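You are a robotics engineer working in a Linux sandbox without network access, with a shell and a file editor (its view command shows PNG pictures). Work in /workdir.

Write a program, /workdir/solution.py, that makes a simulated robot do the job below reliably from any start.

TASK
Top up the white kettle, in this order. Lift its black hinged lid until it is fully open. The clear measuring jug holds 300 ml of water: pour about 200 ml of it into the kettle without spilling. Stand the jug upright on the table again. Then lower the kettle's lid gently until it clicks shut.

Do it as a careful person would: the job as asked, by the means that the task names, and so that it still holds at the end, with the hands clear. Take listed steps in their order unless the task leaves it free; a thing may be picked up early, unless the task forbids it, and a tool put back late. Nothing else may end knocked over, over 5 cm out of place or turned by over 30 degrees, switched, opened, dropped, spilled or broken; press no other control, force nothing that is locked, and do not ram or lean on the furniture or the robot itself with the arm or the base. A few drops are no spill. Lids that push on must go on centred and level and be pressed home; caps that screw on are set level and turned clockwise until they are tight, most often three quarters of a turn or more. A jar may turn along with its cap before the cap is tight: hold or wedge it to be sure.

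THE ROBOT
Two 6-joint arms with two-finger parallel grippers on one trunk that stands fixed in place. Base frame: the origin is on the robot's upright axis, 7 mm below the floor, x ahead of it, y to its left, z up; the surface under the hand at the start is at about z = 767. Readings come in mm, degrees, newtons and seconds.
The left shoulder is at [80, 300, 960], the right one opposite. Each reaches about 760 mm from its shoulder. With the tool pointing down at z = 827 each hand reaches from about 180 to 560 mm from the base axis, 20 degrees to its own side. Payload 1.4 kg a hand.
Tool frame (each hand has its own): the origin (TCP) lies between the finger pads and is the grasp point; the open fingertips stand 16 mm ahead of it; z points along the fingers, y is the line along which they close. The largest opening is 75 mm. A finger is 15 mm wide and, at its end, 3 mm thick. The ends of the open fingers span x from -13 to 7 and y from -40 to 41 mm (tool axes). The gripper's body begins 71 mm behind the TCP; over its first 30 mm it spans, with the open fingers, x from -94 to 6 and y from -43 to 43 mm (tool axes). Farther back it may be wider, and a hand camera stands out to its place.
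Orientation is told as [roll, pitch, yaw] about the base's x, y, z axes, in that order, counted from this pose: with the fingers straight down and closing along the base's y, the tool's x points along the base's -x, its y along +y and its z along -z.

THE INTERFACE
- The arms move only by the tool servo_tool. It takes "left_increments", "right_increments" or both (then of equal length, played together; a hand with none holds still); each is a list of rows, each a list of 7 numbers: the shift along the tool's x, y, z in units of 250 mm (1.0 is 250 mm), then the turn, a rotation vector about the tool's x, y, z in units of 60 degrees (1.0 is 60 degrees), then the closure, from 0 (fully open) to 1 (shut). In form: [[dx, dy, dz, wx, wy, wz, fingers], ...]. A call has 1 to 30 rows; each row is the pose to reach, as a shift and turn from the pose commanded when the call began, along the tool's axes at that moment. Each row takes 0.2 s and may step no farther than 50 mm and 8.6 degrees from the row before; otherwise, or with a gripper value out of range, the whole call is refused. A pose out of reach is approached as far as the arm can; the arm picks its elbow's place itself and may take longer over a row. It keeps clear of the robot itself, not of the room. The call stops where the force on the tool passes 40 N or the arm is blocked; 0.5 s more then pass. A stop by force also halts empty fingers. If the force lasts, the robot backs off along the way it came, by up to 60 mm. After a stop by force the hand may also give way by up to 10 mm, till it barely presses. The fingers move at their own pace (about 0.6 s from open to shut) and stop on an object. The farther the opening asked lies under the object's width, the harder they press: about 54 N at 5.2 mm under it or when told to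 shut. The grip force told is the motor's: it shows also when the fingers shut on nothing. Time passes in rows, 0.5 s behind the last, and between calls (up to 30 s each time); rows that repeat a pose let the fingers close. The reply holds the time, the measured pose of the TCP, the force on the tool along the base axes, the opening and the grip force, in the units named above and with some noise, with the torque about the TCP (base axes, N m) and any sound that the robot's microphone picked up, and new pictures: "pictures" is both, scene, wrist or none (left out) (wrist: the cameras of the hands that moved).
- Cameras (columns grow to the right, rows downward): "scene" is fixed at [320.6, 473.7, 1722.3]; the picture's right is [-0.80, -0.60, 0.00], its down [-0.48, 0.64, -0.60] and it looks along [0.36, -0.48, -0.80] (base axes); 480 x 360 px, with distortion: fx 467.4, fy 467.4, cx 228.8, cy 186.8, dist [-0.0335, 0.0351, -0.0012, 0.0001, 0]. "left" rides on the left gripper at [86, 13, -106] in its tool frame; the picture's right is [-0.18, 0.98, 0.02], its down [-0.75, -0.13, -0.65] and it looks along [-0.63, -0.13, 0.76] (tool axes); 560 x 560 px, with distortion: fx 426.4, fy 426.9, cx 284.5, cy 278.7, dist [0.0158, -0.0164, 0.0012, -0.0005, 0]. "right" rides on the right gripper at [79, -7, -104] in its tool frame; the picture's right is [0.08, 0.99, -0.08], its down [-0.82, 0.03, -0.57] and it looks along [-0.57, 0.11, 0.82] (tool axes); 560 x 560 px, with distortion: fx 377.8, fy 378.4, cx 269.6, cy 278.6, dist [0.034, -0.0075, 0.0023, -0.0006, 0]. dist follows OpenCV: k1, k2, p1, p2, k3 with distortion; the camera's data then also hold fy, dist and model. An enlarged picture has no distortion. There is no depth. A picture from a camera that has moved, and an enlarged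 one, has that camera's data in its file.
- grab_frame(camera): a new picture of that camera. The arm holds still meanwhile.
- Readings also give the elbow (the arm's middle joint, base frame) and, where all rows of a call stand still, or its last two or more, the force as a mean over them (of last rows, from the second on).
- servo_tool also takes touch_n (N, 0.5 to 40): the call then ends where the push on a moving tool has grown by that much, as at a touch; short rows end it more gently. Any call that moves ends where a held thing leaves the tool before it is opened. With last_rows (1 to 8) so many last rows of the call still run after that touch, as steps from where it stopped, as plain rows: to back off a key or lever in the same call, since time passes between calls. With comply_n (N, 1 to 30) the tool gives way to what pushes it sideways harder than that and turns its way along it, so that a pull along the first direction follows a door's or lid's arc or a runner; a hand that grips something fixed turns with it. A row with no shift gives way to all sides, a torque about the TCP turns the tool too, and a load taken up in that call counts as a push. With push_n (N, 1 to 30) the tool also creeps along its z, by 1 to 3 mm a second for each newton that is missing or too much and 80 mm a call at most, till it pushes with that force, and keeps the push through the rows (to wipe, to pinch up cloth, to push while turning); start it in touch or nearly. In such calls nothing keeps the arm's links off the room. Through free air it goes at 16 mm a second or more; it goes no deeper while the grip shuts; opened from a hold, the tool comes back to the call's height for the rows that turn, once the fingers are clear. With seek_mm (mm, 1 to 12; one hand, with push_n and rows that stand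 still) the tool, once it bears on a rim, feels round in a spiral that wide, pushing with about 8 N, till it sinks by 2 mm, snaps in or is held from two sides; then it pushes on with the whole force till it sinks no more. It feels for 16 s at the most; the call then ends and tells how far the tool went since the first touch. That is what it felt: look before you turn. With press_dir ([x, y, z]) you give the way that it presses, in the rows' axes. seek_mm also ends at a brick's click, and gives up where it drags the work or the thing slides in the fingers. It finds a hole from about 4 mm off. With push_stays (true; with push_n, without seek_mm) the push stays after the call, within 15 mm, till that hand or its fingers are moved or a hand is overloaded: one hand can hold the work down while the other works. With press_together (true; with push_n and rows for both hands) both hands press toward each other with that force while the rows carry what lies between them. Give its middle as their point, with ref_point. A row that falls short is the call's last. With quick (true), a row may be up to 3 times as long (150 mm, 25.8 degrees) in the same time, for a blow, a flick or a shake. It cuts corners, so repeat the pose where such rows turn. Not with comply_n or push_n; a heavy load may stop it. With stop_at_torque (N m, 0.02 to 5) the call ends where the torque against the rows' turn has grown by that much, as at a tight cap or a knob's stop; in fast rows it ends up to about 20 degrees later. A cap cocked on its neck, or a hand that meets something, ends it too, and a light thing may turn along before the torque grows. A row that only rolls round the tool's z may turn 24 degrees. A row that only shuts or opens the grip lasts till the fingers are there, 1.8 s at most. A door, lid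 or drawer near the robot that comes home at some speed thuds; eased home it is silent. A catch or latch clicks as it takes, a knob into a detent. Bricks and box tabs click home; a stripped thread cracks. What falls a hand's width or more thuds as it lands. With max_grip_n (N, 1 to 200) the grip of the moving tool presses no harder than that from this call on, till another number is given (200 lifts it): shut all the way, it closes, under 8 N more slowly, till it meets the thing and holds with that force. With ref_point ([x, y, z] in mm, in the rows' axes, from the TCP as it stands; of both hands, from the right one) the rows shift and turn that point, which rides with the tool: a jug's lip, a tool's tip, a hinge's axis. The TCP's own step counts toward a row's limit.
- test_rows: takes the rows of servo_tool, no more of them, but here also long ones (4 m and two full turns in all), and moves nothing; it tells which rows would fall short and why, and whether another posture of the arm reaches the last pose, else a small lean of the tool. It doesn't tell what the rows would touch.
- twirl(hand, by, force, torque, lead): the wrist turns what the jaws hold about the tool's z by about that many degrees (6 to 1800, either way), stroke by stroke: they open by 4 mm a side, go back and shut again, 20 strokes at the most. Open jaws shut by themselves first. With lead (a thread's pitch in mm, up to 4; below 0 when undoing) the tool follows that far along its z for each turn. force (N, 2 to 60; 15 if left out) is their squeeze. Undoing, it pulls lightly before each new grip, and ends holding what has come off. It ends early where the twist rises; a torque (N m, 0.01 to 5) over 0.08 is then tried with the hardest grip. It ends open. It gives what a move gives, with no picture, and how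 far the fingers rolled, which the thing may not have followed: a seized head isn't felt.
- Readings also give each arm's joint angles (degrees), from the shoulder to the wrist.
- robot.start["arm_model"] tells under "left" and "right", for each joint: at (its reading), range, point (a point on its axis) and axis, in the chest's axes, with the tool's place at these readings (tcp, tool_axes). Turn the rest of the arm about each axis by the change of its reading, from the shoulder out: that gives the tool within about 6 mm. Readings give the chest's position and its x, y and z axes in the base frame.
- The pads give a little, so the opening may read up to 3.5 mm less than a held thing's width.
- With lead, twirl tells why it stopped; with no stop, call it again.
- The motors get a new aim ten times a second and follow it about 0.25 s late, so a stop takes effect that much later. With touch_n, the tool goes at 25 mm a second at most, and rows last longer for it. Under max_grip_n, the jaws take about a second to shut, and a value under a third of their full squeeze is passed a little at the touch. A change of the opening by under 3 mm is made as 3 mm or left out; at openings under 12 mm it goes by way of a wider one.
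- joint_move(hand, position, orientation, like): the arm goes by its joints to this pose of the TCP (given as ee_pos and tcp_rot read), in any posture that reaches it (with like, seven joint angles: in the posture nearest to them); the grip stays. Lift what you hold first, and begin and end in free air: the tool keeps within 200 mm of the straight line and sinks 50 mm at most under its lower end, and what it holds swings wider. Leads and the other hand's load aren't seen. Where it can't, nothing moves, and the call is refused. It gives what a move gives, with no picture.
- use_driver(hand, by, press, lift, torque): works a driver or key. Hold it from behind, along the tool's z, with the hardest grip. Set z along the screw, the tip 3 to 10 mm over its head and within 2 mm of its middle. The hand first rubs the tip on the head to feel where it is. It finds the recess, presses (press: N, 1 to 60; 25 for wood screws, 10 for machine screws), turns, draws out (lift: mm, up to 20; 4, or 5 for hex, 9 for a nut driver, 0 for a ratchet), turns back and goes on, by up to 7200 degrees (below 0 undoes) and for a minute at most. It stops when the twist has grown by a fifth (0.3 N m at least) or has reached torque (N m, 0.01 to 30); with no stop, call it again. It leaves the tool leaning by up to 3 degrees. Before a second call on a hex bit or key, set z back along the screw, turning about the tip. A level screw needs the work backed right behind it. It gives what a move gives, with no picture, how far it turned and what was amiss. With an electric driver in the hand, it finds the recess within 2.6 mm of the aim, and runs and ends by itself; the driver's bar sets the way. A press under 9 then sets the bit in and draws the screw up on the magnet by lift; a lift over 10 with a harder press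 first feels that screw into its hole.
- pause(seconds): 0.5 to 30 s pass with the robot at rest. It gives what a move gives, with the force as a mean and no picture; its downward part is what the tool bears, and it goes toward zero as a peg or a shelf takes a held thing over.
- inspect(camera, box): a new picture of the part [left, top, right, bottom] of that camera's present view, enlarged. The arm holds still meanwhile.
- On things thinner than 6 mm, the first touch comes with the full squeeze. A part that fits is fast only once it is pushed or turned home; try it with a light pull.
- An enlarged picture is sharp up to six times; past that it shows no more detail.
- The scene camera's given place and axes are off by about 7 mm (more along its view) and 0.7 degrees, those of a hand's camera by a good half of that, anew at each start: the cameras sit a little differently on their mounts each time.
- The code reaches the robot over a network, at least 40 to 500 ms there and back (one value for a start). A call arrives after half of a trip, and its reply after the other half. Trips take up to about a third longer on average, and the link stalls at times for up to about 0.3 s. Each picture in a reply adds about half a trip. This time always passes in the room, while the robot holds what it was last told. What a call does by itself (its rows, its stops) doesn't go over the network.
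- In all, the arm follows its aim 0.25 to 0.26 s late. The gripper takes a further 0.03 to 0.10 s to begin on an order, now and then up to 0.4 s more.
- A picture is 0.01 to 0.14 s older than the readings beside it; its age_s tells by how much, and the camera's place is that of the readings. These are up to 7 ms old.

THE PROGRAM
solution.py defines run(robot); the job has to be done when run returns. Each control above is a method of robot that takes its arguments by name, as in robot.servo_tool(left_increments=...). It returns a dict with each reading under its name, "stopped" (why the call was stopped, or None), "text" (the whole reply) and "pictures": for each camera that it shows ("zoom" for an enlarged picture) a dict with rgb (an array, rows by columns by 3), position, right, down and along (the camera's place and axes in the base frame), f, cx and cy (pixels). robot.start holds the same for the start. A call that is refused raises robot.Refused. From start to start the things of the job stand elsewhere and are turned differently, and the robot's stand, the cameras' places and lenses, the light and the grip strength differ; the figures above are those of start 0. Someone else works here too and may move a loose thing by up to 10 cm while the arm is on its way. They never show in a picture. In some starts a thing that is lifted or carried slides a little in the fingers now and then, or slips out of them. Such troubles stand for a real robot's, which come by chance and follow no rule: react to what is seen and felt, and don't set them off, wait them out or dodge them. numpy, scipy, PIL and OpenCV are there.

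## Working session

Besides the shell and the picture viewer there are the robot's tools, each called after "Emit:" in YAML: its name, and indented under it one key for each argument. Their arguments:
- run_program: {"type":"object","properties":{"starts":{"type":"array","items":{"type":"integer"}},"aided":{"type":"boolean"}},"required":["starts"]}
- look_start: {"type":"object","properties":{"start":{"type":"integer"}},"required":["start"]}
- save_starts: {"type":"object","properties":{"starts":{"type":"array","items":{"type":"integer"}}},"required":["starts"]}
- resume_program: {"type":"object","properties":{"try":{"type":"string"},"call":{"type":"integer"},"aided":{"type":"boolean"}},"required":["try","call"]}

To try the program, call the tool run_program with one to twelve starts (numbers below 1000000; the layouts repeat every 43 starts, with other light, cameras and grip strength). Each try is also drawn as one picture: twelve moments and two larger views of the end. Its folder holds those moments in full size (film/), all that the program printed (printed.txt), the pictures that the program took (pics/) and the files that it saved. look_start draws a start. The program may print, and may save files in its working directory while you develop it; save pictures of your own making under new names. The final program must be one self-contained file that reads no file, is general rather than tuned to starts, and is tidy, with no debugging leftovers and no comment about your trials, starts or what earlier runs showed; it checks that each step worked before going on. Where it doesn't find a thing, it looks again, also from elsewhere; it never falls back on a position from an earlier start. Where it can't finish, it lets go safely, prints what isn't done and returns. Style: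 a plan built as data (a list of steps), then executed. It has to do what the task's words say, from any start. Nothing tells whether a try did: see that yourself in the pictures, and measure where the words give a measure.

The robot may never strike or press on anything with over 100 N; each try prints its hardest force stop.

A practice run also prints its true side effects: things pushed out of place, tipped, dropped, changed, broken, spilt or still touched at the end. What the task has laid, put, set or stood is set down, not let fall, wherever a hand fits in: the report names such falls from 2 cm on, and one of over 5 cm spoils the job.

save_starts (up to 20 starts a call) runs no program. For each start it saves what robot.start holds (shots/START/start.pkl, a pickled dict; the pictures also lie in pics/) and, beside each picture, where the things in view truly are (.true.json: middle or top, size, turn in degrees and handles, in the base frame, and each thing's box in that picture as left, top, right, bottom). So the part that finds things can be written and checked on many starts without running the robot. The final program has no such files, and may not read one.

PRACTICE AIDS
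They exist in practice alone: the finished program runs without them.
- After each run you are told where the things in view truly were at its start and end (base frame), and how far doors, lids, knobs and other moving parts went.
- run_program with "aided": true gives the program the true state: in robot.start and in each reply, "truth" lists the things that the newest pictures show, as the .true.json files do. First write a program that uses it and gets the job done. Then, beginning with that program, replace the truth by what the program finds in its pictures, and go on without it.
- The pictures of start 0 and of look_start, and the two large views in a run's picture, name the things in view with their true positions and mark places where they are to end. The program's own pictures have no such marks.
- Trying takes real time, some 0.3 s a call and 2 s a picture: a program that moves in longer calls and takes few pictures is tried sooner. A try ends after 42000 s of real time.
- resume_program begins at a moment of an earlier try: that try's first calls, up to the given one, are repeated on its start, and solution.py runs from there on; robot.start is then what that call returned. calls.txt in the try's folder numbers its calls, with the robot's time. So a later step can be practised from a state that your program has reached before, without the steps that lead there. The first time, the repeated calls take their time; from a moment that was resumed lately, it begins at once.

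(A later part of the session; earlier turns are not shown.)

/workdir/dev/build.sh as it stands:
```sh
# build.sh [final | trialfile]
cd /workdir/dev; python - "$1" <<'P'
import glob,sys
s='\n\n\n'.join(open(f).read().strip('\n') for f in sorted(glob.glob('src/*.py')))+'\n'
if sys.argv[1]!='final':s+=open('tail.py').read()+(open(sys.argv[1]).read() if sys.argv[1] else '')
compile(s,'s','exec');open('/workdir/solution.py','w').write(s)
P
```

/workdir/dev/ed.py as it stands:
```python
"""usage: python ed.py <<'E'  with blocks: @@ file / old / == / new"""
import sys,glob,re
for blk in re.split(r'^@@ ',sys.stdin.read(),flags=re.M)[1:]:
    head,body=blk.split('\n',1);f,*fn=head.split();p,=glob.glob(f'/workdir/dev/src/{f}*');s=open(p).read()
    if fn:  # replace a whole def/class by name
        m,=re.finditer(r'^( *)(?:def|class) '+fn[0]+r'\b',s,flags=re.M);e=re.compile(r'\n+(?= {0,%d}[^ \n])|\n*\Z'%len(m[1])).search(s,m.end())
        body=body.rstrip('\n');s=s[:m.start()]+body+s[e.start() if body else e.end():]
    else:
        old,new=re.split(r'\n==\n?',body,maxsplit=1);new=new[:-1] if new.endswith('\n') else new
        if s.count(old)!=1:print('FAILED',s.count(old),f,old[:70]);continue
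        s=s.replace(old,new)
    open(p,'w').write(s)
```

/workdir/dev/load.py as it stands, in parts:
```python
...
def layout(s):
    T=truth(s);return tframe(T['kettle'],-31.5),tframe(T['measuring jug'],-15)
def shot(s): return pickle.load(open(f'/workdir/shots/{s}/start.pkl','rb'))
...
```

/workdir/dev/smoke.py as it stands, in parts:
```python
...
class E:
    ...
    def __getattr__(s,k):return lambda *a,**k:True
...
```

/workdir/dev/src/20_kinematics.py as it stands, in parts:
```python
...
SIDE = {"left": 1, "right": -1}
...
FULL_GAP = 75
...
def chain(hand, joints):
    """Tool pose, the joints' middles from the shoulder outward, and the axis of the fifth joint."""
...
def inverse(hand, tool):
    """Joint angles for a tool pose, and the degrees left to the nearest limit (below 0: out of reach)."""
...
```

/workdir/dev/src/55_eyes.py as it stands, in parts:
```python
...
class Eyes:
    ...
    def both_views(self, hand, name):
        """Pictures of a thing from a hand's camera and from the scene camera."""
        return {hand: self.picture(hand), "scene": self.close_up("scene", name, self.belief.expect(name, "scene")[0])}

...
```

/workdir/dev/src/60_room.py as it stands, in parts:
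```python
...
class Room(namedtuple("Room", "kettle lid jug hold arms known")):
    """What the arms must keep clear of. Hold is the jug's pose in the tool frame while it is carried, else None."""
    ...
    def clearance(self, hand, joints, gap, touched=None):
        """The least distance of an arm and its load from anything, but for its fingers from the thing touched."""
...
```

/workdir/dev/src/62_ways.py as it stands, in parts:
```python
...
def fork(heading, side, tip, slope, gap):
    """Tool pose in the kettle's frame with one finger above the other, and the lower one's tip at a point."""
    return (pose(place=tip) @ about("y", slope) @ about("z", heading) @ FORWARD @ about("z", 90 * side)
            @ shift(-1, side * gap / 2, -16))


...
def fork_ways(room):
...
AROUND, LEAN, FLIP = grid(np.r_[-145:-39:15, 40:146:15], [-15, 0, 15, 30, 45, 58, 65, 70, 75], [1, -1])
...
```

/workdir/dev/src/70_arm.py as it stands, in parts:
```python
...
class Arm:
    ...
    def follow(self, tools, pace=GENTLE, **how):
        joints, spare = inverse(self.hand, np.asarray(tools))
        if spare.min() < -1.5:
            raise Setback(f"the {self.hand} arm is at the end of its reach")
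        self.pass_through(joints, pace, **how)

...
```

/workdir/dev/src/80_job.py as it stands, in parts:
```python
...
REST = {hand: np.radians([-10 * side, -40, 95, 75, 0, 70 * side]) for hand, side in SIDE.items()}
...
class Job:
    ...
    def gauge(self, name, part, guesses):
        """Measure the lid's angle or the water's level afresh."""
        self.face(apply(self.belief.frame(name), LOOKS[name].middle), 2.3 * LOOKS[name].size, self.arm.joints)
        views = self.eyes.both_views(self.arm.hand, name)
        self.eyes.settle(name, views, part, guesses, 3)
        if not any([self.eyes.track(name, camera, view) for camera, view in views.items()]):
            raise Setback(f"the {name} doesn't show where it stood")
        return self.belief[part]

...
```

```bash
cd /workdir/dev && cat src/70*.py src/90*.py && cat smoke.py && cat tail.py
```

```text
# ---------------------------------------------------------------- moving an arm

STIFFNESS = np.array([80, 80, 80, 10, 10, 10]) * 1000.  # N mm for each radian that a joint gives way
FRICTION = np.radians([0.22, 0.62, 0.58, 0.42, 0.42, 0.38])  # so far a moving joint trails its command
BRISK, STEADY, GENTLE = (34, 6), (16, 3.5), (6, 2)  # mm and degrees a row
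NO_FORCE = np.zeros(3)


class Arm:
    """Brings the true tool where it is wanted, allowing for the joints' offsets, friction and softness."""

    def __init__(self, robot, belief, hand):
        self.robot, self.belief, self.hand = robot, belief, hand
        self.commanded = read_tool(robot.start, hand)
        self.aim = inverse(hand, self.commanded)[0]
        self.lead, self.trim = np.zeros(6), np.zeros(6)
        self.gap, self.sounds = FULL_GAP, ""

    @property
    def joints(self):
        return self.belief.true_joints(self.hand)

    @property
    def tool(self):
        return self.belief.frame(self.hand)

    def give(self, joints, force, point):
        """How far the joints give way when a point of the tool bears with a force."""
        places = apply(forward(self.hand, joints[:, None] + 1e-4 * np.eye(7, 6, -1)), point)
        return ((places[:, 1:] - places[:, :1]) / 1e-4 * np.reshape(force, (-1, 1, 3))).sum(-1) / STIFFNESS

    def pass_through(self, joints, pace, gap=None, force=NO_FORCE, point=(0, 0, 0), wait=0.2):
        """Move through true joint angles with an eased start and end, then wait for some seconds."""
        joints, gap = np.reshape(joints, (-1, 6)), self.gap if gap is None else gap
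        aims = joints - self.belief.offsets(self.hand) + self.trim + self.give(joints, force, point)
        aims = np.linspace(np.vstack([self.aim, aims[:-1]]), aims, 8, axis=1).reshape(-1, 6)
        tools = forward(self.hand, aims)
        strides = norm(six_of(inv(tools[:-1]) @ tools[1:]).reshape(-1, 2, 3), axis=-1) / pace
        along = np.r_[0, np.cumsum(strides.max(1))]
        count = int(along[-1]) + 3
        speed = np.minimum(np.minimum(np.arange(count) + 1, count - np.arange(count)), 3)
        rows, gaps = [self.commanded], []
        for part in np.r_[np.cumsum(speed) / speed.sum(), np.ones(round(wait / 0.2))]:
            aim = np.array([np.interp(part * along[-1], along, one) for one in aims.T])
            self.lead, self.aim = np.clip(self.lead + 4 * (aim - self.aim), -FRICTION, FRICTION), aim
            steps = between(rows[-1], forward(self.hand, aim + self.lead), 49, 8.4)
            rows.extend(steps)
            gaps.extend([self.gap + min(part, 1) * (gap - self.gap)] * len(steps))
        for call in np.array_split(np.arange(len(gaps)), -(-len(gaps) // 30)):
            self.send(np.array(rows)[call + 1], np.array(gaps)[call])

    def send(self, rows, gaps):
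        steps = six_of(inv(self.commanded) @ rows) / [250, 250, 250, 60, 60, 60]
        closures = np.clip(1 - gaps / FULL_GAP, 0, 1)
        reply = self.robot.servo_tool(**{self.hand + "_increments": np.c_[steps, closures].tolist()})
        self.commanded, self.gap = rows[-1], gaps[-1]
        self.take_in(reply)
        if reply["stopped"] or any("out of reach" in key for key in reply):
            self.start_anew(reply)
            raise Setback(f"the {self.hand} arm stopped: {reply['stopped'] or 'out of reach'}")

    def take_in(self, reply):
        self.belief.moved(self.hand, read_tool(reply, self.hand))
        self.belief.gaps[self.hand] = reply[self.hand + "_finger_gap"]
        self.sounds += str(reply.get("heard", ""))

    def start_anew(self, reply):
        """After a move that was cut short, agree with the robot on what is commanded."""
        self.commanded = read_tool(reply, self.hand)
        self.aim, self.lead, self.trim = inverse(self.hand, self.commanded)[0], np.zeros(6), np.zeros(6)
        if not reply["stopped"]:
            self.take_in(self.robot.joint_move(hand=self.hand, position=reply[self.hand + "_ee_pos"],
                                               orientation=reply[self.hand + "_tcp_rot"]))

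    def follow(self, tools, pace=GENTLE, **how):
        joints, spare = inverse(self.hand, np.asarray(tools))
        if spare.min() < -1.5:
            raise Setback(f"the {self.hand} arm is at the end of its reach")
        self.pass_through(joints, pace, **how)

    def reach(self, tool, pace=GENTLE, spot=(0, 0, 0), lever=0.7, **how):
        """Move to a pose in free air, and trim away what a spot of the tool falls short by.

        A degree counts as so many mm as lever tells. The big joints stick and slip, so the wrist does the fine work.
        """
        self.follow(tool, pace, **how)
        for _ in range(3):
            tools = forward(self.hand, self.joints + np.radians(np.eye(7, 6, -1))) @ shift(*spot)
            misses = six_of(inv(tool @ shift(*spot)) @ tools) * np.repeat([1, lever], 3)
            slopes = (misses[1:] - misses[0]).T
            if norm(misses[0, :3]) < 8:
                slopes[:, :3] = 0
            step = -np.linalg.solve(slopes.T @ slopes + np.diag([4, 4, 4, 1, 1, 1]), slopes.T @ misses[0])
            if norm(slopes @ step) < 2:
                break
            self.trim += np.radians(np.clip(0.8 * step, -3, 3))
            self.follow(tool, pace, **how)

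    def rise(self, height, **how):
        """Go straight up, as far as the arm can."""
        tools = shift(z=np.linspace(0, height, 10)) @ self.tool
        joints, spare = inverse(self.hand, tools)
        self.pass_through(joints[np.minimum.accumulate(spare) >= min(spare[0], 0)], (10, 2), **how)

    def grip(self, gap):
        self.send(np.array([self.commanded] * 3), np.full(3, gap))

    def relax(self):
        """Stop pushing against whatever holds the tool."""
        self.trim = np.zeros(6)
        self.pass_through(self.joints, STEADY)
# ---------------------------------------------------------------- the plan

Step = namedtuple("Step", "what actions check")
PLAN = [
    Step("raise the arms", [Job.raise_arms], Job.hands_are_clear),
    Step("find the kettle and the jug", [Job.find_things], Job.things_are_found),
    Step("lift the lid", [Job.turn_kettle, Job.lift_lid], Job.lid_is_open),
    Step("pour, and stand the jug", [Job.bring_jug, Job.take_jug, Job.aim_jug, Job.pour, Job.stand_jug],
         Job.enough_is_poured),
    Step("lower the lid", [Job.lower_lid], Job.lid_is_down),
    Step("click the lid shut", [Job.press_lid], Job.lid_is_shut),
    Step("leave the kettle turned as it was", [Job.turn_kettle_back], Job.kettle_is_back),
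    Step("take the hands clear", [Job.rest], Job.hands_are_clear),
]
TRIES = 4


def carry_out(job, step, troubles):
    """Do a step until its check holds. Tells whether it does."""
    for attempt in range(TRIES):
        try:
            if attempt:
                job.recover()
                if step.check(job):
                    return True
            for action in step.actions:
                action(job)
            if step.check(job):
                return True
            print(f"{step.what}: the check doesn't hold yet")
        except troubles as trouble:
            print(f"{step.what}: {trouble}")
    return False


def run(robot):
    job, troubles = Job(robot), (Setback, robot.Refused, ValueError)
    for number, step in enumerate(PLAN):
        if not carry_out(job, step, troubles):
            try:
                job.let_go()
            except troubles as trouble:
                print(f"let go: {trouble}")
            print("Not done:", "; ".join(step.what for step in PLAN[number:]))
            return
    print(f"Poured {job.poured:.0f} of {job.water_before_pour:.0f} ml; the jug stands and the lid is shut.")
    if job.water_at_first - job.water_before_pour > ABOUT_ML:
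        print(f"Not done without spilling: the jug held {job.water_at_first:.0f} ml at first.")
# offline dry run: ideal robot, ideal eyes.  smoke.py SCATTER seeds...
import load as M,io,contextlib,traceback
from load import *
M.FRICTION=np.zeros(6);M.STIFFNESS=np.full(6,1e15)
class Fake:
    class Refused(Exception):pass
    def __init__(s,st):s.start=st;s.T={h:read_tool(st,h) for h in SIDE};s.n=0;s.picks=0;s.p=[];s.sp=99
    def servo_tool(s,**k):
        (key,rows),=k.items();h=key.split('_')[0];rows=np.array(rows);assert len(rows)<=30;P=s.T[h]@nudge(rows[:,:6]*[250,250,250,60,60,60]);s.T[h]=T=P[-1];s.n+=1
        g=max(75*(1-rows[-1,6]),22 if norm(apply(inv(s.B.frame('kettle')),T[:3,3])-KNOB)<20 else 6)
        return {h+'_ee_pos':T[:3,3],h+'_tcp_rot':Rotation.from_matrix((T@about('y',180))[:3,:3]).as_euler('xyz',degrees=True),h+'_finger_gap':g,'stopped':None,'heard':'click'}
class E:
    def __init__(s,r,B):s.r,s.B=r,B;r.B=B
    def search(s,n,c):
        if n not in s.B.found:F=s.r.F[n];s.B.suppose(n,[*F[:2,3],bearing(F[:3,0])],1);s.B.suppose('table',F[2,3],1);s.B.found.add(n)
        return True
    def from_hand(s,h,n):i=s.B.index[h+' offset'];s.B.doubt[i,i]*=.1;return True
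    def bare_table(s,c,p):return (norm(p[:,:2],axis=1)>400)&(s.r.g.random(len(p))<.8)
    def __getattr__(s,k):return lambda *a,**k:True
M.Eyes=E;tj=Belief.took_jug
def took(s,h):R.picks+=1;tj(s,h)
lj=Job.lift_jug
def lift(s,g):
    i=abs(M.PINCHES-g).sum((1,2)).argmin();R.p.append('%s%d/%d'%(s.arm.hand[0],M.AROUND[i],M.LEAN[i]));lj(s,g)
Job.lift_jug=lift;import os;V=[]
exec(os.environ.get('X',''),vars(M))
Belief.took_jug=took;sc=float(sys.argv[1]);ok=[]
for s in map(int,sys.argv[2:]):
    R=Fake(shot(s%43));R.g=g=np.random.default_rng(s);K,J=layout(s%43);z=g.normal(0,3)
    while 1:
        d=g.normal(0,4,(2,2));d[g.integers(2)]+=polar(g.uniform(.3,1)*sc,g.uniform(0,360),0)[:2];R.F={n:shift(*v,z)@F@about('z',g.normal(0,1+sc/8)) for n,F,v in zip(('kettle','jug'),(K,J),d)}
        if from_kettle(apply(inv(R.F['kettle'])@R.F['jug'],JUG_BALLS[:,:3]),0).min()>18:break
    o=io.StringIO()
    with contextlib.redirect_stdout(o):
        try:run(R)
        except Exception:print(traceback.format_exc()[-300:])
    t=o.getvalue().strip().split('\n')
    if len(t)>1:print(s,s%43,d.round().ravel(),t[0][:80],'|',t[-1][:28])
    else:ok.append(R.picks)
    V.append('%d:%s'%(s,','.join(R.p)))
print(*V)
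print('clean',len(ok),'picks',np.bincount(ok))


# ================= DEV
import pickle,time,traceback
np.set_printoptions(precision=1,suppress=True,linewidth=200)
_log=open('log.txt','w');_N=[0];TR={}
def log(*a): print(f'[{_N[0]}]',*a,file=_log,flush=True)
def tfr(n):
    t=TR[n];return shift(*t['centre'][:2],t['foot_top_z'][0])@about('z',t['yaw'])@shift(-31.5 if n=='kettle' else -15)
def tru():
    o=[]
    for n in('kettle','measuring jug'):
        if n in TR:o+=[n[0],tfr(n)[:3,3].round(),TR[n]['yaw'],TR[n]['tilt'] or '']
    return ' '.join(map(str,o+['lid',TR['kettle lid']['now']])) if 'kettle lid' in TR else ''
class Rec:
    def __init__(s,robot):
        s.r=robot;s.start=robot.start;s.Refused=robot.Refused;s.f=open('log.pkl','wb');pickle.dump(('start',{},robot.start),s.f);TR.update({t['name']:t for t in robot.start.get('truth',[])})
    def __getattr__(s,k):
        def f(**kw):
            _N[0]+=1;r=getattr(s.r,k)(**kw);pickle.dump((k,kw,r),s.f);s.f.flush();TR.update({t['name']:t for t in r.get('truth',[])});s.last=r
            x={k:v for k,v in r.items() if k not in s.start and k not in('truth','pictures','text') and 'allow' not in k and 'mean' not in k and v}
            if x and k=='servo_tool':log('EXTRA',x)
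            return r
        return f
def _wrap(cls,name,after):
    f=getattr(cls,name)
    def g(s,*a,**k):
        r=f(s,*a,**k);after(s,r,*a,**k);return r
    setattr(cls,name,g)
_F=[];_ff=open('fits.pkl','wb');_fg=open('frames.pkl','wb')
def _tr(s,r,name,camera,view,may_have_slid=True):
    B=s.belief;fs=_F[-1 if name in SIDE or not may_have_slid else -2:];fr,val,_=B.expect(name,camera);out=placed(s.looks_of(name).outline,fr,val,np.zeros(7))
    sh=np.s_[:] if name in SIDE else s.unhidden(camera,apply(B.camera(camera),out[:,:2].mean(1)));out=out[sh]
    pickle.dump((_N[0],name,camera,r,fr,val,sh,B.holder,fs[-1].score),_fg);_fg.flush()
    pickle.dump((_N[0],name,r,out,s.looks_of(name).faint),_ff);_ff.flush()
    if name in SIDE or fs[0].score==0:return
    log(' see',name,camera,'ok' if r else 'NO',*['%.2f/%.0f'%(f.match,f.score) for f in fs],fs[0].change,'->',*((B['hold'],'tilt %.1f'%tilt_of(B.frame('jug'))) if name=='jug' and B.holder else (B[name],'%.1f'%val)))
_wrap(Eyes,'fit',lambda s,r,*a:_F.append(r));_wrap(Eyes,'track',_tr)
def _pt(s,r,joints,*a,**k):
    q=np.reshape(joints,(-1,6))[-1];T=forward(s.hand,q);l=s.robot.last
    log(s.hand[0],'t%.0f'%l['time_s'],T[:3,3].round(),'miss',s.tool[:3,3]-T[:3,3],np.degrees(s.joints-q),'gap',l[s.hand+'_finger_gap'],*(['TILT %.1f'%tilt_of(s.belief.frame('jug')),TR['measuring jug']['tilt']] if s.belief.holder and TR else ['lid',TR['kettle lid']['now']] if TR else []))
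_wrap(Arm,'pass_through',_pt)
_bw=best_way
def best_way(ways,what):
    w=_bw(ways,what)
    if 'look' not in what:log('WAY',what,'%.1f'%w.cost,w.hand,[(c if np.ndim(c)==0 else [(int(AROUND[i]),int(LEAN[i]),int(FLIP[i])) for i in range(len(PINCHES)) if np.allclose(PINCHES[i],c)] or np.r_[c[:2,3],bearing(c[:3,0])].round()) for c in map(lambda c:c.item() if isinstance(c,np.generic) else c,w.choice or [])])
    return w
def _act(name):
    f=getattr(Job,name)
    def g(s,*a,**k):
        log('>>',name);t=time.process_time()
        try:return f(s,*a,**k)
        except Exception as e:log('!!',name,repr(e));raise
        finally:
            log('<<',name,'cpu%.0f'%(time.process_time()-t),tru(),'tab %.1f'%s.belief['table'])
            d={k:v for k,v in vars(s).items() if k not in('eyes','arms','arm','belief')}
            pickle.dump((d,vars(s.belief),{h:{k:v for k,v in vars(a).items() if k not in('robot','belief')} for h,a in s.arms.items()},s.arm.hand,s.eyes.robot.start),open(f'state{_N[0]}.pkl','wb'))
    g.__name__=name;setattr(Job,name,g)
for _n in 'raise_arms find_things turn_kettle lift_lid bring_jug take_jug aim_jug pour stand_jug lower_lid press_lid turn_kettle_back recover'.split():
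    if hasattr(Job,_n):_act(_n)
if 'PLAN' in globals():PLAN[:]=[s._replace(actions=[getattr(Job,a.__name__) for a in s.actions]) for s in PLAN]
def restore(robot,path):
    d,b,arms,h,start=pickle.load(open('/workdir/runs/'+path+'.pkl','rb'));robot.start=start;job=Job(robot);vars(job).update(d);vars(job.belief).update(b)
    for k in arms:vars(job.arms[k]).update(arms[k])
    job.arm=job.arms[h];return job
_run=globals().get('run')
def run(robot):
    try:globals().get('trial',_run)(Rec(robot))
    except Exception:log(traceback.format_exc());print('CRASH')
```

```bash
cd /workdir/dev && ls ../runs | tail -12; for d in ../runs/04[01]_* ../runs/039_*; do echo $d; grep -h -E "TIP|WAY" $d/log.txt; done
```

```text
035_start729328
035_start746533
035_start778881
035_start856695
036_start259918
036_start520589
036_start729328
037_start677150
038_start259918
039_start259918
040_start259918
041_start259918
../runs/040_start259918
[0] WAY the lid 0.7 left [35, -1, 45]
[15] TIP (-51, 0, 202) [-48.7   0.6 199.8] [-1.2  1.8 -0.7] -0.0
[17] TIP (-48, 0, 192) [-47.9   2.2 194.1] [-3.3  4.2  2.3] -0.0
[19] TIP (-46, 0, 180) [-46.4   5.  192.4] [-1.8  2.1  3.4] -0.0
[21] TIP (-32, 0, 178) [-34.7   6.1 186.6] [-4.3  4.2  3.2] -0.0
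[23] TIP (-28, 0, 179) [-32.6   4.9 187.5] [-0.1 -0.3  3.5] 0.9
[25] TIP (-26, 0, 183) [-37.    7.7 192.4] [ 1.6 -2.3  0.7] -0.0
[27] TIP (-25, 0, 186) [-36.3   4.5 194.7] [-0.8 -1.9  4.8] 0.9
../runs/041_start259918
[0] WAY the lid 0.7 left [35, -1, 45]
[15] TIP (-51, 0, 202) [-48.9   1.1 199.7] [-3.3  5.2  0.6] -0.0
[16] TIP (-48, 0, 192) [-47.5   1.9 193.7] [-5.1  6.1  3. ] -0.0
[17] TIP (-46, 0, 180) [-46.1   4.1 192.4] [-3.6  3.3  4.2] -0.0
[18] TIP (-34, 0, 180) [-34.9   5.2 187.4] [-3.1  4.1  2.4] -0.0
[19] TIP (-34, 0, 180) [-33.8   3.4 187.8] [-0.1  0.6  2.8] 1.0
[20] TIP (-34, 0, 183) [-38.6   5.7 192.5] [ 1.  -2.3  1.5] -0.0
[21] TIP (-34, 0, 186) [-40.5   3.3 195.1] [-1.6 -1.5  4. ] 0.3
[22] TIP (-34, 0, 187) [-39.3   1.6 197.8] [-3.6  0.7  4.3] 2.9
[23] TIP (-34, 0, 188) [-39.3   1.  199.7] [-3.1  1.3  3.9] 3.3
[24] TIP (-34, 0, 189) [-40.1   1.1 201. ] [-2.6  2.4  4.7] 4.4
[25] TIP (-34, 0, 190) [-41.    1.3 202.8] [-0.1 -2.1  4.9] 5.7
../runs/039_start259918
[0] WAY the lid 0.7 left [35, -1, 45]
[15] TIP (-51, 0, 202) [-48.8   0.  198.4] [-0.6  0.1 -1.5] -0.0
[17] TIP (-48, 0, 192) [-47.1   2.3 194.2] [-4.4  6.1  2.8] -0.0
[19] TIP (-46, 0, 180) [-45.8   4.7 193. ] [-4.7  4.5  4.9] -0.0
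[21] TIP (-34, 0, 180) [-36.6   5.3 188. ] [-3.2  3.2  3.2] -0.0
[23] TIP (-34, 0, 180) [-37.4   5.8 190. ] [ 1.5 -2.5  0.4] 0.0
[25] TIP (-34, 0, 183) [-38.6   5.7 193.1] [-2.2  0.9  2.5] -0.0
[27] TIP (-34, 0, 186) [-39.4   2.6 195.4] [ 1.2 -2.4  3.7] 0.6
```

```bash
cd /workdir/dev && python ed.py <<'E'
@@ 80
        tips = [(-51, 0, 202), (-48, 0, 192), (-46, 0, 180), (-34, 0, 180), (-34, 0, 180), (-34, 0, 183), (-34, 0, 186)]
        lever = self.kettle @ fork(heading, side, tips, [45, 45, 45, 45, 35, 25, 15], FULL_GAP)
==
        lever = self.kettle @ fork_in_spout(heading, side)
@@ 80
            self.arm.follow(lever[[-1, 3, 0]])
==
            self.arm.follow(lever[[-2, 3, 0]])
@@ 62
def fork_on_lid(heading
==
def fork_in_spout(heading, side):
    """Tool poses with which the lower finger dips into the spout, and pries the lid up over the spout's lip."""
    x, z, slope = np.transpose([(-51, 202, 45), (-48, 192, 45), (-46, 180, 45), (-34, 180, 45),
                                (-34, 180, 35), (-34, 183, 25), (-34, 186, 15), (-34, 189, 5)])
    return fork(heading, side, np.c_[x, 0 * x, z], slope, FULL_GAP)


def fork_on_lid(heading
@@ 62
    lever = fork(heading[column], side[column], [(-70, 0, 222), (-34, 0, 184)], 45, FULL_GAP)
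==
    lever = fork(heading[column], side[column], [(-70, 0, 222), (-34, 0, 184), (-34, 0, 195)], [45, 45, 5], FULL_GAP)
@@ 30
OVERTILT = 2.3
==
OVERTILT = 1.8
@@ 62
POURING_COSTS = np.where((abs(AROUND) < 135) & (LEAN < 60), 3 * (abs(LEAN - 22) > 30), np.inf)  # a shallow pinch lets it swing
==
# In a shallow pinch, or one near the spout, the tipped jug would swing.
POURING_COSTS = np.where((abs(AROUND) < 135) & (LEAN < 60), 3 * (abs(LEAN - 22) > 30), np.inf)
E
cat load.py; awk 'length>120' src/*.py
cat > t22.py <<'E'
# fork way costs with / without flat lever pose
import load as M
from load import *
import inspect
for s in range(43):
    st=shot(s);K,J=layout(s)
    room=Room(K,0,J,None,{h:chain(h,REST[h]) for h in SIDE},True)
    w=min(fork_ways(room),key=lambda w:w.cost)
    if np.isinf(w.cost):print(s,'inf');continue
    T=K@fork_in_spout(*w.choice[:2]);q,sp=inverse(w.hand,T)
    print(s,'%.1f'%w.cost,w.hand,[int(c) for c in w.choice],'spare',sp[[0,3,-2,-1]].round(),'clear',room.clearance(w.hand,q,75,'kettle')[[0,3,-2,-1]].round())
E
python t22.py
```

```text
import glob,json,pickle,sys,time
for _f in sorted(glob.glob('/workdir/dev/src/*.py')): exec(compile(open(_f).read(),_f,'exec'))
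np.set_printoptions(precision=1,suppress=True,linewidth=170)
def truth(s):
    T={}
    for f in glob.glob(f'/workdir/shots/{s}/**/*.true.json',recursive=True):
        d=json.load(open(f));d=d['things'] if isinstance(d,dict) and 'things' in d else d
        for t in d:T[t['name']]=t
    return T
def tframe(t,off): return shift(*t['centre'][:2],t['foot_top_z'][0])@about('z',t['yaw'])@shift(off)
def layout(s):
    T=truth(s);return tframe(T['kettle'],-31.5),tframe(T['measuring jug'],-15)
def shot(s): return pickle.load(open(f'/workdir/shots/{s}/start.pkl','rb'))
def load(path):
    f=open(path+'/log.pkl','rb');o=[]
    while True:
        try:o.append(pickle.load(f))
        except (EOFError,pickle.UnpicklingError):return o
def sheet(ims,cols,path='/workdir/dev/a.png'):
    ims=list(ims)+[ims[0]*0]*(-len(ims)%cols);cv2.imwrite(path,np.vstack([np.hstack(ims[i:i+cols]) for i in range(0,len(ims),cols)])[...,::-1])
def rpose(r,h): return pose(Rotation.from_euler('xyz',r[h+'_tcp_rot'],degrees=True).as_matrix()@np.diag([-1.,1,-1]),r[h+'_ee_pos'])
def draw(view,outline,faint,size=400,crop=True):
    P=view.pixels(outline[:,:2]);ok=view.holds(P.mean(1));p=P[ok].reshape(-1,2)
    lo,hi=(p.min(0)-8,p.max(0)+8) if crop and len(p) else (np.zeros(2),view.size)
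    k=size/(hi-lo).max();o=(lo+hi)/2-size/k/2
    im=cv2.warpAffine(view.rgb,np.array([[k,0,-k*o[0]],[0,k,-k*o[1]]]),(size,size),flags=cv2.INTER_CUBIC)
    if not len(p):return im
    n,off,cl=view.edges_near(outline,4,faint);q=(cl*np.exp(-.5*off**2)).max(1)
    for (a,b),m in zip((P[ok]-o)*k,q[ok]):
        a,b=a*.7+b*.3,a*.3+b*.7;cv2.line(im,tuple((a*8).astype(int)),tuple((b*8).astype(int)),(0,255,0) if m>.4 else (255,0,0),1,cv2.LINE_AA,3)
    return im
def replay(L):
    cmd={h:rpose(L[0][2],h) for h in SIDE}
    for n,(k,a,r) in enumerate(L):
        for h in SIDE:
            if k=='servo_tool' and h+'_increments' in a:
                rows=cmd[h]@nudge(np.array(a[h+'_increments'])[:,:6]*[250,250,250,60,60,60]);cmd[h]=rpose(r,h) if r['stopped'] else rows[-1]
                yield n,h,np.degrees(inverse(h,rows)[0]),np.degrees(inverse(h,rpose(r,h))[0]),r
0 1.4 left [30, -1, 25] spare [28. 27. 35. 30.] clear [41. 30. 25. 26.]
1 inf
2 0.3 left [-15, 1, 35] spare [33. 33. 30. 29.] clear [41. 31. 26. 27.]
3 0.4 left [20, -1, 35] spare [35. 35. 42. 33.] clear [40. 30. 26. 26.]
4 0.5 left [35, -1, 45] spare [48. 50. 23. 18.] clear [38. 31. 26. 26.]
5 2.8 left [60, -1, 45] spare [32. 34. 17. 14.] clear [39. 35. 36. 37.]
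6 inf
7 inf
8 0.8 right [-35, 1, 35] spare [32. 33. 44. 34.] clear [42. 31. 26. 26.]
9 inf
10 0.2 right [-20, 1, 45] spare [37. 38. 31. 27.] clear [40. 30. 26. 26.]
11 0.7 left [-40, 1, 45] spare [29. 32. 26. 22.] clear [46. 32. 28. 28.]
12 0.1 left [15, -1, 45] spare [46. 46. 40. 26.] clear [38. 31. 26. 27.]
13 0.4 left [30, -1, 45] spare [33. 35. 24. 19.] clear [41. 30. 25. 26.]
14 1.3 left [45, -1, 45] spare [41. 43. 18. 13.] clear [38. 33. 29. 29.]
15 3.3 right [-60, 1, 35] spare [22. 24. 28. 28.] clear [43. 35. 36. 37.]
16 inf
17 2.9 left [-60, 1, 45] spare [31. 33. 16. 13.] clear [41. 35. 36. 37.]
18 1.3 right [-45, 1, 35] spare [29. 31. 39. 35.] clear [43. 33. 29. 29.]
19 0.1 left [-15, 1, 45] spare [49. 50. 36. 28.] clear [38. 31. 26. 27.]
20 0.8 right [-35, 1, 35] spare [34. 34. 43. 33.] clear [42. 31. 26. 26.]
21 0.2 left [20, -1, 45] spare [47. 49. 23. 17.] clear [38. 30. 26. 26.]
22 0.5 left [-35, 1, 45] spare [37. 40. 23. 18.] clear [42. 31. 26. 26.]
23 0.4 right [-15, 1, 35] spare [32. 33. 45. 34.] clear [41. 31. 26. 27.]
24 inf
25 0.1 left [-15, 1, 45] spare [41. 43. 31. 26.] clear [41. 31. 26. 27.]
26 1.3 left [45, -1, 45] spare [37. 41. 18. 13.] clear [40. 33. 29. 29.]
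27 0.2 left [-20, 1, 45] spare [43. 43. 36. 28.] clear [39. 30. 26. 26.]
28 inf
29 0.4 left [5, -1, 45] spare [50. 48. 20. 13.] clear [36. 33. 30. 30.]
30 1.3 right [-45, 1, 35] spare [35. 34. 40. 32.] clear [43. 33. 29. 29.]
31 0.1 left [-15, 1, 45] spare [43. 43. 37. 29.] clear [39. 31. 26. 27.]
32 0.3 left [15, -1, 35] spare [29. 29. 28. 27.] clear [39. 31. 26. 27.]
33 0.1 left [-10, 1, 45] spare [46. 45. 22. 14.] clear [36. 32. 28. 28.]
34 inf
35 inf
36 0.4 right [-30, 1, 45] spare [37. 38. 47. 35.] clear [40. 30. 25. 26.]
37 4.9 right [-60, 1, 15] spare [22. 22. 30. 31.] clear [45. 35. 36. 37.]
38 0.8 left [0, -1, 45] spare [46. 45. 20. 12.] clear [36. 35. 32. 32.]
39 1.1 left [-15, 1, 25] spare [28. 28. 28. 28.] clear [40. 31. 26. 27.]
40 0.1 left [-15, 1, 45] spare [38. 38. 30. 22.] clear [38. 31. 26. 27.]
41 inf
42 0.4 left [-30, 1, 45] spare [40. 43. 21. 15.] clear [40. 30. 25. 26.]
```

```bash
cd /workdir/dev && (python smoke.py 0 $(seq 0 21) > s1.txt 2>&1 & python smoke.py 0 $(seq 22 42) > s2.txt 2>&1; wait); cat s1.txt s2.txt; bash build.sh
```

```text
0 0 [-1.  3.  0. -2.] ^^^^^^^^^^^^^^^ | AttributeError: 'bool' objec
1 1 [ 3.  1. -5.  4.] ^^^^^^^^^^^^^^^ | AttributeError: 'bool' objec
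2 2 [ -2.  -2. -10.   7.] ^^^^^^^^^^^^^^^ | AttributeError: 'bool' objec
3 3 [-10.   2.  -2.  -2.] ^^^^^^^^^^^^^^^ | AttributeError: 'bool' objec
4 4 [-1.  7.  3. -7.] ^^^^^^^^^^^^^^^ | AttributeError: 'bool' objec
5 5 [-5. -1.  2.  5.] ^^^^^^^^^^^^^^^ | AttributeError: 'bool' objec
6 6 [  7. -10.  -1.   4.] ^^^^^^^^^^^^^^^ | AttributeError: 'bool' objec
7 7 [ 1. -1. -4. -2.] ^^^^^^^^^^^^^^^ | AttributeError: 'bool' objec
8 8 [-5. -5. -1. -9.] ^^^^^^^^^^^^^^^ | AttributeError: 'bool' objec
9 9 [ 1. -7.  3.  5.] ^^^^^^^^^^^^^^^ | AttributeError: 'bool' objec
10 10 [-3. -3.  1. -1.] ^^^^^^^^^^^^^^^ | AttributeError: 'bool' objec
11 11 [ 5.  5. -2. -1.] ^^^^^^^^^^^^^^^ | AttributeError: 'bool' objec
12 12 [4. 3. 3. 6.] ^^^^^^^^^^^^^^^ | AttributeError: 'bool' objec
13 13 [-12.   4.   0.   5.] ^^^^^^^^^^^^^^^ | AttributeError: 'bool' objec
14 14 [ -4.  -6. -12.  -1.] ^^^^^^^^^^^^^^^ | AttributeError: 'bool' objec
15 15 [-4.  2. -2.  2.] ^^^^^^^^^^^^^^^ | AttributeError: 'bool' objec
16 16 [3. 4. 4. 7.] ^^^^^^^^^^^^^^^ | AttributeError: 'bool' objec
17 17 [ 1. -2. -5. -8.] ^^^^^^^^^^^^^^^ | AttributeError: 'bool' objec
18 18 [-5.  3. -4.  8.] ^^^^^^^^^^^^^^^ | AttributeError: 'bool' objec
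19 19 [ 4.  2. -2.  3.] ^^^^^^^^^^^^^^^ | AttributeError: 'bool' objec
20 20 [5. 6. 1. 2.] ^^^^^^^^^^^^^^^ | AttributeError: 'bool' objec
21 21 [ 6. -7.  7. -0.] ^^^^^^^^^^^^^^^ | AttributeError: 'bool' objec
0: 1: 2: 3: 4: 5: 6: 7: 8: 9: 10: 11: 12: 13: 14: 15: 16: 17: 18: 19: 20: 21:
clean 0 picks []
22 22 [-5. -5. -2.  6.] ^^^^^^^^^^^^^^^ | AttributeError: 'bool' objec
23 23 [ 1. -0. -9.  2.] ^^^^^^^^^^^^^^^ | AttributeError: 'bool' objec
24 24 [ 1. -5. -1. -1.] ^^^^^^^^^^^^^^^ | AttributeError: 'bool' objec
25 25 [-0. -2. -9.  0.] ^^^^^^^^^^^^^^^ | AttributeError: 'bool' objec
26 26 [-12.   5.   6.   5.] ^^^^^^^^^^^^^^^ | AttributeError: 'bool' objec
27 27 [ 3.  4. -4.  3.] ^^^^^^^^^^^^^^^ | AttributeError: 'bool' objec
28 28 [ 1. -1. -2.  1.] ^^^^^^^^^^^^^^^ | AttributeError: 'bool' objec
29 29 [ 0. -1. -1.  0.] ^^^^^^^^^^^^^^^ | AttributeError: 'bool' objec
30 30 [ 3. -4. -1. -1.] ^^^^^^^^^^^^^^^ | AttributeError: 'bool' objec
31 31 [ 1.  2. -4.  3.] ^^^^^^^^^^^^^^^ | AttributeError: 'bool' objec
32 32 [ 3. -0.  3. -3.] ^^^^^^^^^^^^^^^ | AttributeError: 'bool' objec
33 33 [-2.  2.  0. -6.] ^^^^^^^^^^^^^^^ | AttributeError: 'bool' objec
34 34 [-5. 10.  2.  3.] ^^^^^^^^^^^^^^^ | AttributeError: 'bool' objec
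35 35 [3. 5. 3. 6.] ^^^^^^^^^^^^^^^ | AttributeError: 'bool' objec
36 36 [-1. -1. -1.  4.] ^^^^^^^^^^^^^^^ | AttributeError: 'bool' objec
37 37 [-2. -5.  3.  4.] ^^^^^^^^^^^^^^^ | AttributeError: 'bool' objec
38 38 [1. 1. 3. 2.] ^^^^^^^^^^^^^^^ | AttributeError: 'bool' objec
39 39 [ 1.  1. -3. -5.] ^^^^^^^^^^^^^^^ | AttributeError: 'bool' objec
40 40 [-4. -3.  3. -4.] ^^^^^^^^^^^^^^^ | AttributeError: 'bool' objec
41 41 [ 1. -0.  2. -5.] ^^^^^^^^^^^^^^^ | AttributeError: 'bool' objec
42 42 [-4.  3.  4. -8.] ^^^^^^^^^^^^^^^ | AttributeError: 'bool' objec
22: 23: 24: 25: 26: 27: 28: 29: 30: 31: 32: 33: 34: 35: 36: 37: 38: 39: 40: 41: 42:
clean 0 picks []
```

```bash
cd /workdir/dev && python - <<'E'
s=open('smoke.py').read()
if 'both_views' not in s:
    s=s.replace("    def __getattr__(s,k):return lambda","    def both_views(s,h,n):return {h:None,'scene':None}\n    def __getattr__(s,k):return lambda")
    open('smoke.py','w').write(s)
E
(python smoke.py 0 $(seq 0 21) > s1.txt 2>&1 & python smoke.py 0 $(seq 22 42) > s2.txt 2>&1; wait); cat s1.txt s2.txt | cut -c1-600 | tail -12
```

```text
0:r-130/65,l-130/45,l40/45 1:r-85/30,l-40/15 2:r70/15,r40/45 3:r130/30,l40/30 4:r40/30,l40/30 5:l-40/45 6:r100/30,l-85/30 7:r100/65,l-115/30,l-55/30 8:r85/30,r-85/30 9:r-130/65,l-40/45 10:r-130/15,r-40/30 11:r130/45 12:r-100/15,l40/30 13:r145/65,l40/45 14:r-130/15,l70/30 15:r-55/45 16:r-40/45 17:r55/15,l-40/30 18:r-55/15,l-85/30 19:r40/30 20:r130/30,l40/45 21:r70/70,l40/45
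clean 22 picks [ 0  5 15  2]
22:r-100/15,r-130/45 23:r-130/30 24:r100/30,l-55/45 25:r130/30 26:r130/30,l55/30 27:r40/45 28:l130/45 29:r-115/45,l40/30 30:r-40/15,l-40/45 31:l-115/45 32:r55/45 33:r-115/15,l-130/45 34:l85/30 35:r85/30,r55/45 36:r-130/45 37:r-55/45,l-40/30 38:r145/65,l130/45 39:r-115/30,l130/45 40:r55/30 41:r-130/30,l70/30 42:r40/30,l-40/30
clean 21 picks [ 0  9 12]
```

```bash
cd /workdir/dev && cat src/50*.py src/55*.py
```

```text
# ---------------------------------------------------------------- what the pictures add up to

PLAY = np.array([0.15, 0.15, 0.15, 0.25, 0.25, 0.25])
# How far the jug may shift and turn in the pinch: as the fingers shut, between two looks, and when it slides.
SWIVEL, CREEP, SLIDE = np.array([[3.5, 3.5, 2, 2.5, 2.5, 7], [0.3, 1, 1, 2.5, 0.3, 1], [2, 8, 8, 7, 1.5, 6]])


def read_tool(reading, hand):
    rotation = Rotation.from_euler("xyz", reading[hand + "_tcp_rot"], degrees=True).as_matrix()
    return pose(rotation, reading[hand + "_ee_pos"]) @ about("y", 180)


class Belief:
    """Where the things are and how far the robot's own readings are off, kept by a Kalman filter.

    A joint's true angle is its reading, a lasting offset, and some play that changes as the arm moves.
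    """

    def __init__(self, start):
        parts = {"table": [8], "kettle": [20, 20, 15], "lid": [1], "jug": [20, 20, 15], "level": [4],
                 "hold": [1] * 6, "scene camera": [4.5, 4.5, 11, 0.45, 0.45, 0.45]}
        self.mounts = {"scene": View(start["pictures"]["scene"]).frame}
        self.joints, self.gaps = {}, {}
        for hand in SIDE:
            parts |= {hand + " offset": [0.45, 0.55, 0.55, 2.6, 1.5, 2.6], hand + " play": PLAY,
                      hand + " camera": [2.4, 2.4, 6, 0.3, 0.3, 0.3]}
            self.mounts[hand] = inv(read_tool(start, hand)) @ View(start["pictures"][hand]).frame
            self.joints[hand] = inverse(hand, read_tool(start, hand))[0]
            self.gaps[hand] = start[hand + "_finger_gap"]
        ends = np.cumsum([len(spread) for spread in parts.values()])
        self.index = {part: np.arange(end - len(parts[part]), end) for part, end in zip(parts, ends)}
        self.state, self.doubt = np.zeros(ends[-1]), np.diag(np.concatenate(list(parts.values())) ** 2)
        self.state[self.index["table"]] = TABLE_ABOUT
        self.state[self.index["level"]] = level_of(FILLED_ML)
        self.holder, self.hold, self.found = None, np.eye(4), set()

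    def __getitem__(self, part):
        return self.state[self.index[part]].squeeze()

    def spread(self, part):
        return np.sqrt(self.doubt.diagonal()[self.index[part]]).squeeze()

    def suppose(self, part, value, spread):
        """Forget what was known of a part, and start from a guess."""
        index = self.index[part]
        self.doubt[index], self.doubt[:, index] = 0, 0
        self.state[index], self.doubt[index, index] = value, np.square(spread)

    def loosened(self, spreads):
        doubt = self.doubt.copy()
        for part, spread in spreads.items():
            doubt[self.index[part], self.index[part]] += np.square(spread)
        return doubt

    def moved(self, hand, tool):
        """Take in a new reading of a tool's pose."""
        joints, play = inverse(hand, tool)[0], self.index[hand + " play"]
        kept = np.exp(-norm(joints - self.joints[hand]))
        self.state[play] *= kept
        self.doubt[play] *= kept
        self.doubt[:, play] *= kept
        self.doubt[play, play] += (1 - kept ** 2) * PLAY ** 2
        self.joints[hand] = joints

    def took_jug(self, hand):
        self.hold, self.holder = inv(self.frame(hand)) @ self.frame("jug"), hand
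        self.suppose("hold", 0, SWIVEL)

    def left_jug(self):
        jug, self.holder = self.frame("jug"), None
        self.suppose("jug", [*jug[:2, 3], bearing(jug[:3, 0])], [5, 5, 4])

    def offsets(self, hand, state=None):
        state = self.state if state is None else state
        return np.radians(state[..., self.index[hand + " offset"]] + state[..., self.index[hand + " play"]])

    def true_joints(self, hand, state=None):
        return self.joints[hand] + self.offsets(hand, state)

    def frame(self, name, state=None):
        """The true pose of a hand or a thing."""
        state = self.state if state is None else state
        if name in SIDE:
            return forward(name, self.true_joints(name, state))
        if name == "jug" and self.holder:
            pinched = inv(self.hold)[:3, 3]
            pivot = shift(*pinched) @ about("z", bearing(pinched))  # x across the jug's wall, y along it
            slid = pivot @ nudge(state[..., self.index["hold"]]) @ inv(pivot)
            return self.frame(self.holder, state) @ self.hold @ slid
        return self.stand(name, state)

    def stand(self, name, state=None):
        """The pose in which a thing stands, or last stood, on the table."""
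        state = self.state if state is None else state
        x, y, yaw = np.moveaxis(state[..., self.index[name]], -1, 0)
        return shift(x, y, state[..., self.index["table"][0]]) @ about("z", yaw)

    def camera(self, camera, state=None):
        state = self.state if state is None else state
        mount = self.mounts[camera] @ nudge(state[..., self.index[camera + " camera"]])
        return self.frame(camera, state) @ mount if camera in SIDE else mount

    def expect(self, name, camera):
        """A thing's pose in a camera's frame, the value that shapes its outline, and how both follow the state."""
        states = self.state + 0.01 * np.eye(len(self.state) + 1, len(self.state), -1)
        frames = inv(self.camera(camera, states)) @ self.frame(name, states)
        if name in SIDE:
            values = np.full(len(states), self.gaps[name])
        else:
            values = states[:, self.index["lid" if name == "kettle" else "level"][0]]
        return frames[0], values[0], np.c_[six_of(inv(frames[0]) @ frames[1:]), values[1:] - values[0]].T / 0.01

    def learn(self, name, camera, fit):
        """Take in the fit of an outline that was begun from what is expected now."""
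        before = self.state
        first_frame, first_value, _ = self.expect(name, camera)
        for _ in range(3):
            frame, value, slopes = self.expect(name, camera)
            spread = slopes @ self.doubt @ slopes.T + FIT_NOISE
            gain = self.doubt @ slopes.T @ inv(spread)
            explained = np.r_[six_of(inv(first_frame) @ frame), value - first_value]
            self.state = before + gain @ (fit.change - explained + slopes @ (self.state - before))
        self.doubt = self.doubt + gain @ (inv(inv(spread) + fit.certainty) - spread) @ gain.T
        self.doubt = (self.doubt + self.doubt.T) / 2
# ---------------------------------------------------------------- looking

# faint: the weakest edge that counts; match and score: the least of a true fit; middle and size: a ball round it.
Looks = namedtuple("Looks", "outline body faint match score middle size")
LOOKS = {"kettle": Looks(kettle_outline, kettle_body, 0.03, 0.23, 27, (20, 0, 135), 165),
         "jug": Looks(jug_outline, jug_body, 0.012, 0.23, 22, (10, 0, 75), 115),
         "held jug": Looks(glass_outline, None, 0.012, 0.17, 15, (10, 0, 75), 125),
         "fingers": Looks(finger_outline, None, 0.03, 0.55, 15, None, None)}
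LID_GUESSES = (2, LID_OPEN)


def clearly_better(score, other):
    return score > 1.1 * other + 10


class Eyes:
    """Takes pictures and feeds what they show into the belief."""

    def __init__(self, robot, belief):
        self.robot, self.belief = robot, belief
        self.whole = {camera: View(robot.start["pictures"][camera]) for camera in belief.mounts}
        for hand in SIDE:
            self.track(hand, hand, self.whole[hand])

    def looks_of(self, name):
        return LOOKS["fingers" if name in SIDE else "held jug" if name == "jug" and self.belief.holder else name]

    def picture(self, camera, box=None):
        reply = self.robot.inspect(camera=camera, box=box) if box else self.robot.grab_frame(camera=camera)
        view = View(reply["pictures"]["zoom" if box else camera])
        if camera in SIDE:
            self.belief.moved(camera, view.frame @ inv(self.belief.mounts[camera]))
        return view

    def close_up(self, camera, name, frame):
        """An enlarged picture of a thing at a pose in the camera's frame."""
        whole, looks = self.whole[camera], self.looks_of(name)
        middle = apply(frame, looks.middle)
        half = whole.size * np.clip(looks.size * whole.focal[1] / middle[2] / whole.size[1], 0.1, 0.5)
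        centre = np.clip(whole.pixels(middle), half, whole.size - half)
        return self.picture(camera, np.r_[centre - half, centre + half].astype(int).tolist())

    def both_views(self, hand, name):
        """Pictures of a thing from a hand's camera and from the scene camera."""
        return {hand: self.picture(hand), "scene": self.close_up("scene", name, self.belief.expect(name, "scene")[0])}

    def unhidden(self, camera, points):
        """Which points are hidden from a camera by neither an arm nor the kettle."""
        belief, eye, into_kettle = self.belief, self.belief.camera(camera)[:3, 3], inv(self.belief.frame("kettle"))
        hidden = behind_kettle(apply(into_kettle, points), apply(into_kettle, eye), belief["lid"])
        for hand in SIDE:
            hidden |= behind_balls(points, eye, *arm_balls(hand, belief.true_joints(hand), belief.gaps[hand]))
        return ~hidden

    def bare_table(self, camera, places):
        """Which places lie amid the same bare surface as the jug does."""
        view, jug = self.picture(camera), self.belief.stand("jug")[:3, 3]
        points = (np.vstack([jug, places])[:, None] + polar(80, np.arange(0, 360, 10), 0)).reshape(-1, 3)
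        pixels = view.pixels(apply(inv(self.belief.camera(camera)), points))
        seen = (view.holds(pixels) & self.unhidden(camera, points)).reshape(-1, 36)
        tones = cv2.remap(view.tones, pixels.reshape(-1, 36, 2).astype(np.float32), None, cv2.INTER_LINEAR)
        if not seen[0].any():
            return np.zeros(len(places), bool)
        unlike = abs(tones - np.median(tones[0, seen[0]], 0)).max(-1) > 0.45
        return ((seen.mean(1) > 0.6) & ((seen & unlike).sum(1) < 3))[1:]

    def fit(self, name, camera, view, doubt):
        looks = self.looks_of(name)
        frame, value, slopes = self.belief.expect(name, camera)
        points = apply(self.belief.camera(camera), placed(looks.outline, frame, value, np.zeros(7))[:, :2].mean(1))
        shown = np.s_[:] if name in SIDE else self.unhidden(camera, points)
        return fit_outline(view, looks.outline, frame, value, slopes @ doubt @ slopes.T + FIT_NOISE, shown, looks.faint)

    def track(self, name, camera, view, may_have_slid=True):
        """Fit a thing where it is expected, or as if it had shifted a little. Tells whether it showed."""
        belief, doubts = self.belief, [self.belief.doubt]
        held = name == "jug" and belief.holder
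        if held and may_have_slid:
            doubts.append(belief.loosened({"hold": SLIDE}))
        elif not held and name not in SIDE:
            doubts.append(belief.loosened({name: [12, 12, 8]}))
        fits = [self.fit(name, camera, view, doubt) for doubt in doubts]
        best = int(clearly_better(fits[-1].score, fits[0].score))
        if fits[best].match < self.looks_of(name).match or fits[best].score < self.looks_of(name).score:
            return False
        belief.doubt = doubts[best]
        belief.learn(name, camera, fits[best])
        return True

    def score(self, name, views):
        return sum(self.fit(name, camera, view, self.belief.doubt).score for camera, view in views.items())

    def settle(self, name, views, part, guesses, spread):
        """Suppose that one of some guesses at a part with which a thing fits the views best. Tells its score."""
        def score(guess):
            self.belief.suppose(part, guess, spread)
            return self.score(name, views)

        return score(max(guesses, key=score))

    def from_afar(self, camera, name):
        """Look at a thing in an enlarged picture. Tells whether it showed."""
        return self.track(name, camera, self.close_up(camera, name, self.belief.expect(name, camera)[0]))

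    def from_hand(self, hand, name):
        """Look at a thing with a hand's camera. Tells whether it showed."""
        view = self.picture(hand)
        if self.belief.gaps[hand] > FULL_GAP - 3:
            self.track(hand, hand, view)
        return self.track(name, hand, view)

    def likely_places(self, name, camera, view):
        """The places on the table where the picture is most like the thing's round body."""
        looks, eye = self.looks_of(name), self.belief.camera(camera)
        places = shift(*np.meshgrid(np.arange(150, 950, 6), np.arange(-800, 600, 6)), self.belief["table"])
        maps, score = view.edge_maps(looks.faint, 1.5), np.zeros(places.shape[:2])
        to_eye, value = eye[:3, 3] - places[..., :3, 3], self.belief.expect(name, camera)[1]
        distance = norm(to_eye[..., :2], axis=-1) // 100 * 100 + 50
        in_view = view.holds(view.pixels(apply(inv(eye) @ places, [(0, 0, 0), (0, 0, 150)]))).any(-1)
        for far in np.unique(distance[in_view]):
            here, body = in_view & (distance == far), looks.body(np.array([far, 0, to_eye[0, 0, 2]]), value)
            frames = inv(eye) @ places[here] @ about("z", bearing(to_eye[here]))
            score[here] = view.support(maps, frames, body)
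        return [places[peak] for peak in peaks(score, 11, 4)]

    def likely_turns(self, name, camera, view, place):
        """The best guesses (x, y, yaw) for a thing that stands near a place."""
        looks, eye = self.looks_of(name), self.belief.camera(camera)
        maps, value = view.edge_maps(looks.faint, 2), self.belief.expect(name, camera)[1]
        places, yaws, score = place @ shift(*grid(*[np.arange(-15, 16, 2.5)] * 2)), np.arange(0, 360, 6), []
        for yaw in yaws:
            outline = looks.outline((inv(place @ about("z", yaw)) @ eye)[:3, 3], value)
            score.append(view.support(maps, inv(eye) @ places @ about("z", yaw), outline))
        return [(*places[score[i].argmax(), :2, 3], yaws[i]) for i, _ in peaks(np.max(score, 1)[:, None], 7, 3)]

    def likely_holds(self, views):
        """The best guesses at how the jug sits in the fingers after a long slide."""
        belief, looks, random = self.belief, self.looks_of("jug"), np.random.default_rng(0)
        best = belief.state[None]
        for blur, width in ((6, 1.3), (4, 0.4), (3, 0.2), (2, 0.1)):
            states, jug, score = random.choice(best, 3000), belief.frame("jug", best[0]), 0
            states[:, belief.index["hold"]] += random.normal(0, width * SLIDE, (3000, 6))
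            for camera, view in views.items():
                eye, maps = belief.camera(camera), view.edge_maps(looks.faint, blur)
                outline = looks.outline((inv(jug) @ eye)[:3, 3], None)
                outline = outline[self.unhidden(camera, apply(jug, outline[:, 0]))]
                score += view.support(maps, inv(eye) @ belief.frame("jug", states), outline)
            best = states[np.argsort(-score)[:80]]
        return best[::16, belief.index["hold"]]

    def follow_slide(self, views):
        """Suppose that the jug has slid far in the fingers, if the views clearly speak for it."""
        belief, before = self.belief, (self.belief.state.copy(), self.belief.doubt.copy())
        unslid = self.score("jug", views)
        if not clearly_better(self.settle("jug", views, "hold", self.likely_holds(views), 0.4 * SLIDE), unslid):
            belief.state, belief.doubt = before

    def search(self, name, camera):
        """Look for a thing anywhere in a camera's view. Tells whether it was found."""
        belief, before = self.belief, (self.belief.state.copy(), self.belief.doubt.copy())
        for place in self.likely_places(name, camera, self.picture(camera)):
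            view = self.close_up(camera, name, inv(belief.camera(camera)) @ place)
            score = self.settle(name, {camera: view}, name, self.likely_turns(name, camera, view, place), [12, 12, 6])
            if name == "kettle":
                score = self.settle(name, {camera: view}, "lid", LID_GUESSES, 3)
            if score > 48 and self.track(name, camera, view):
                belief.found.add(name)
                return True
        belief.state, belief.doubt = before
        return False
```

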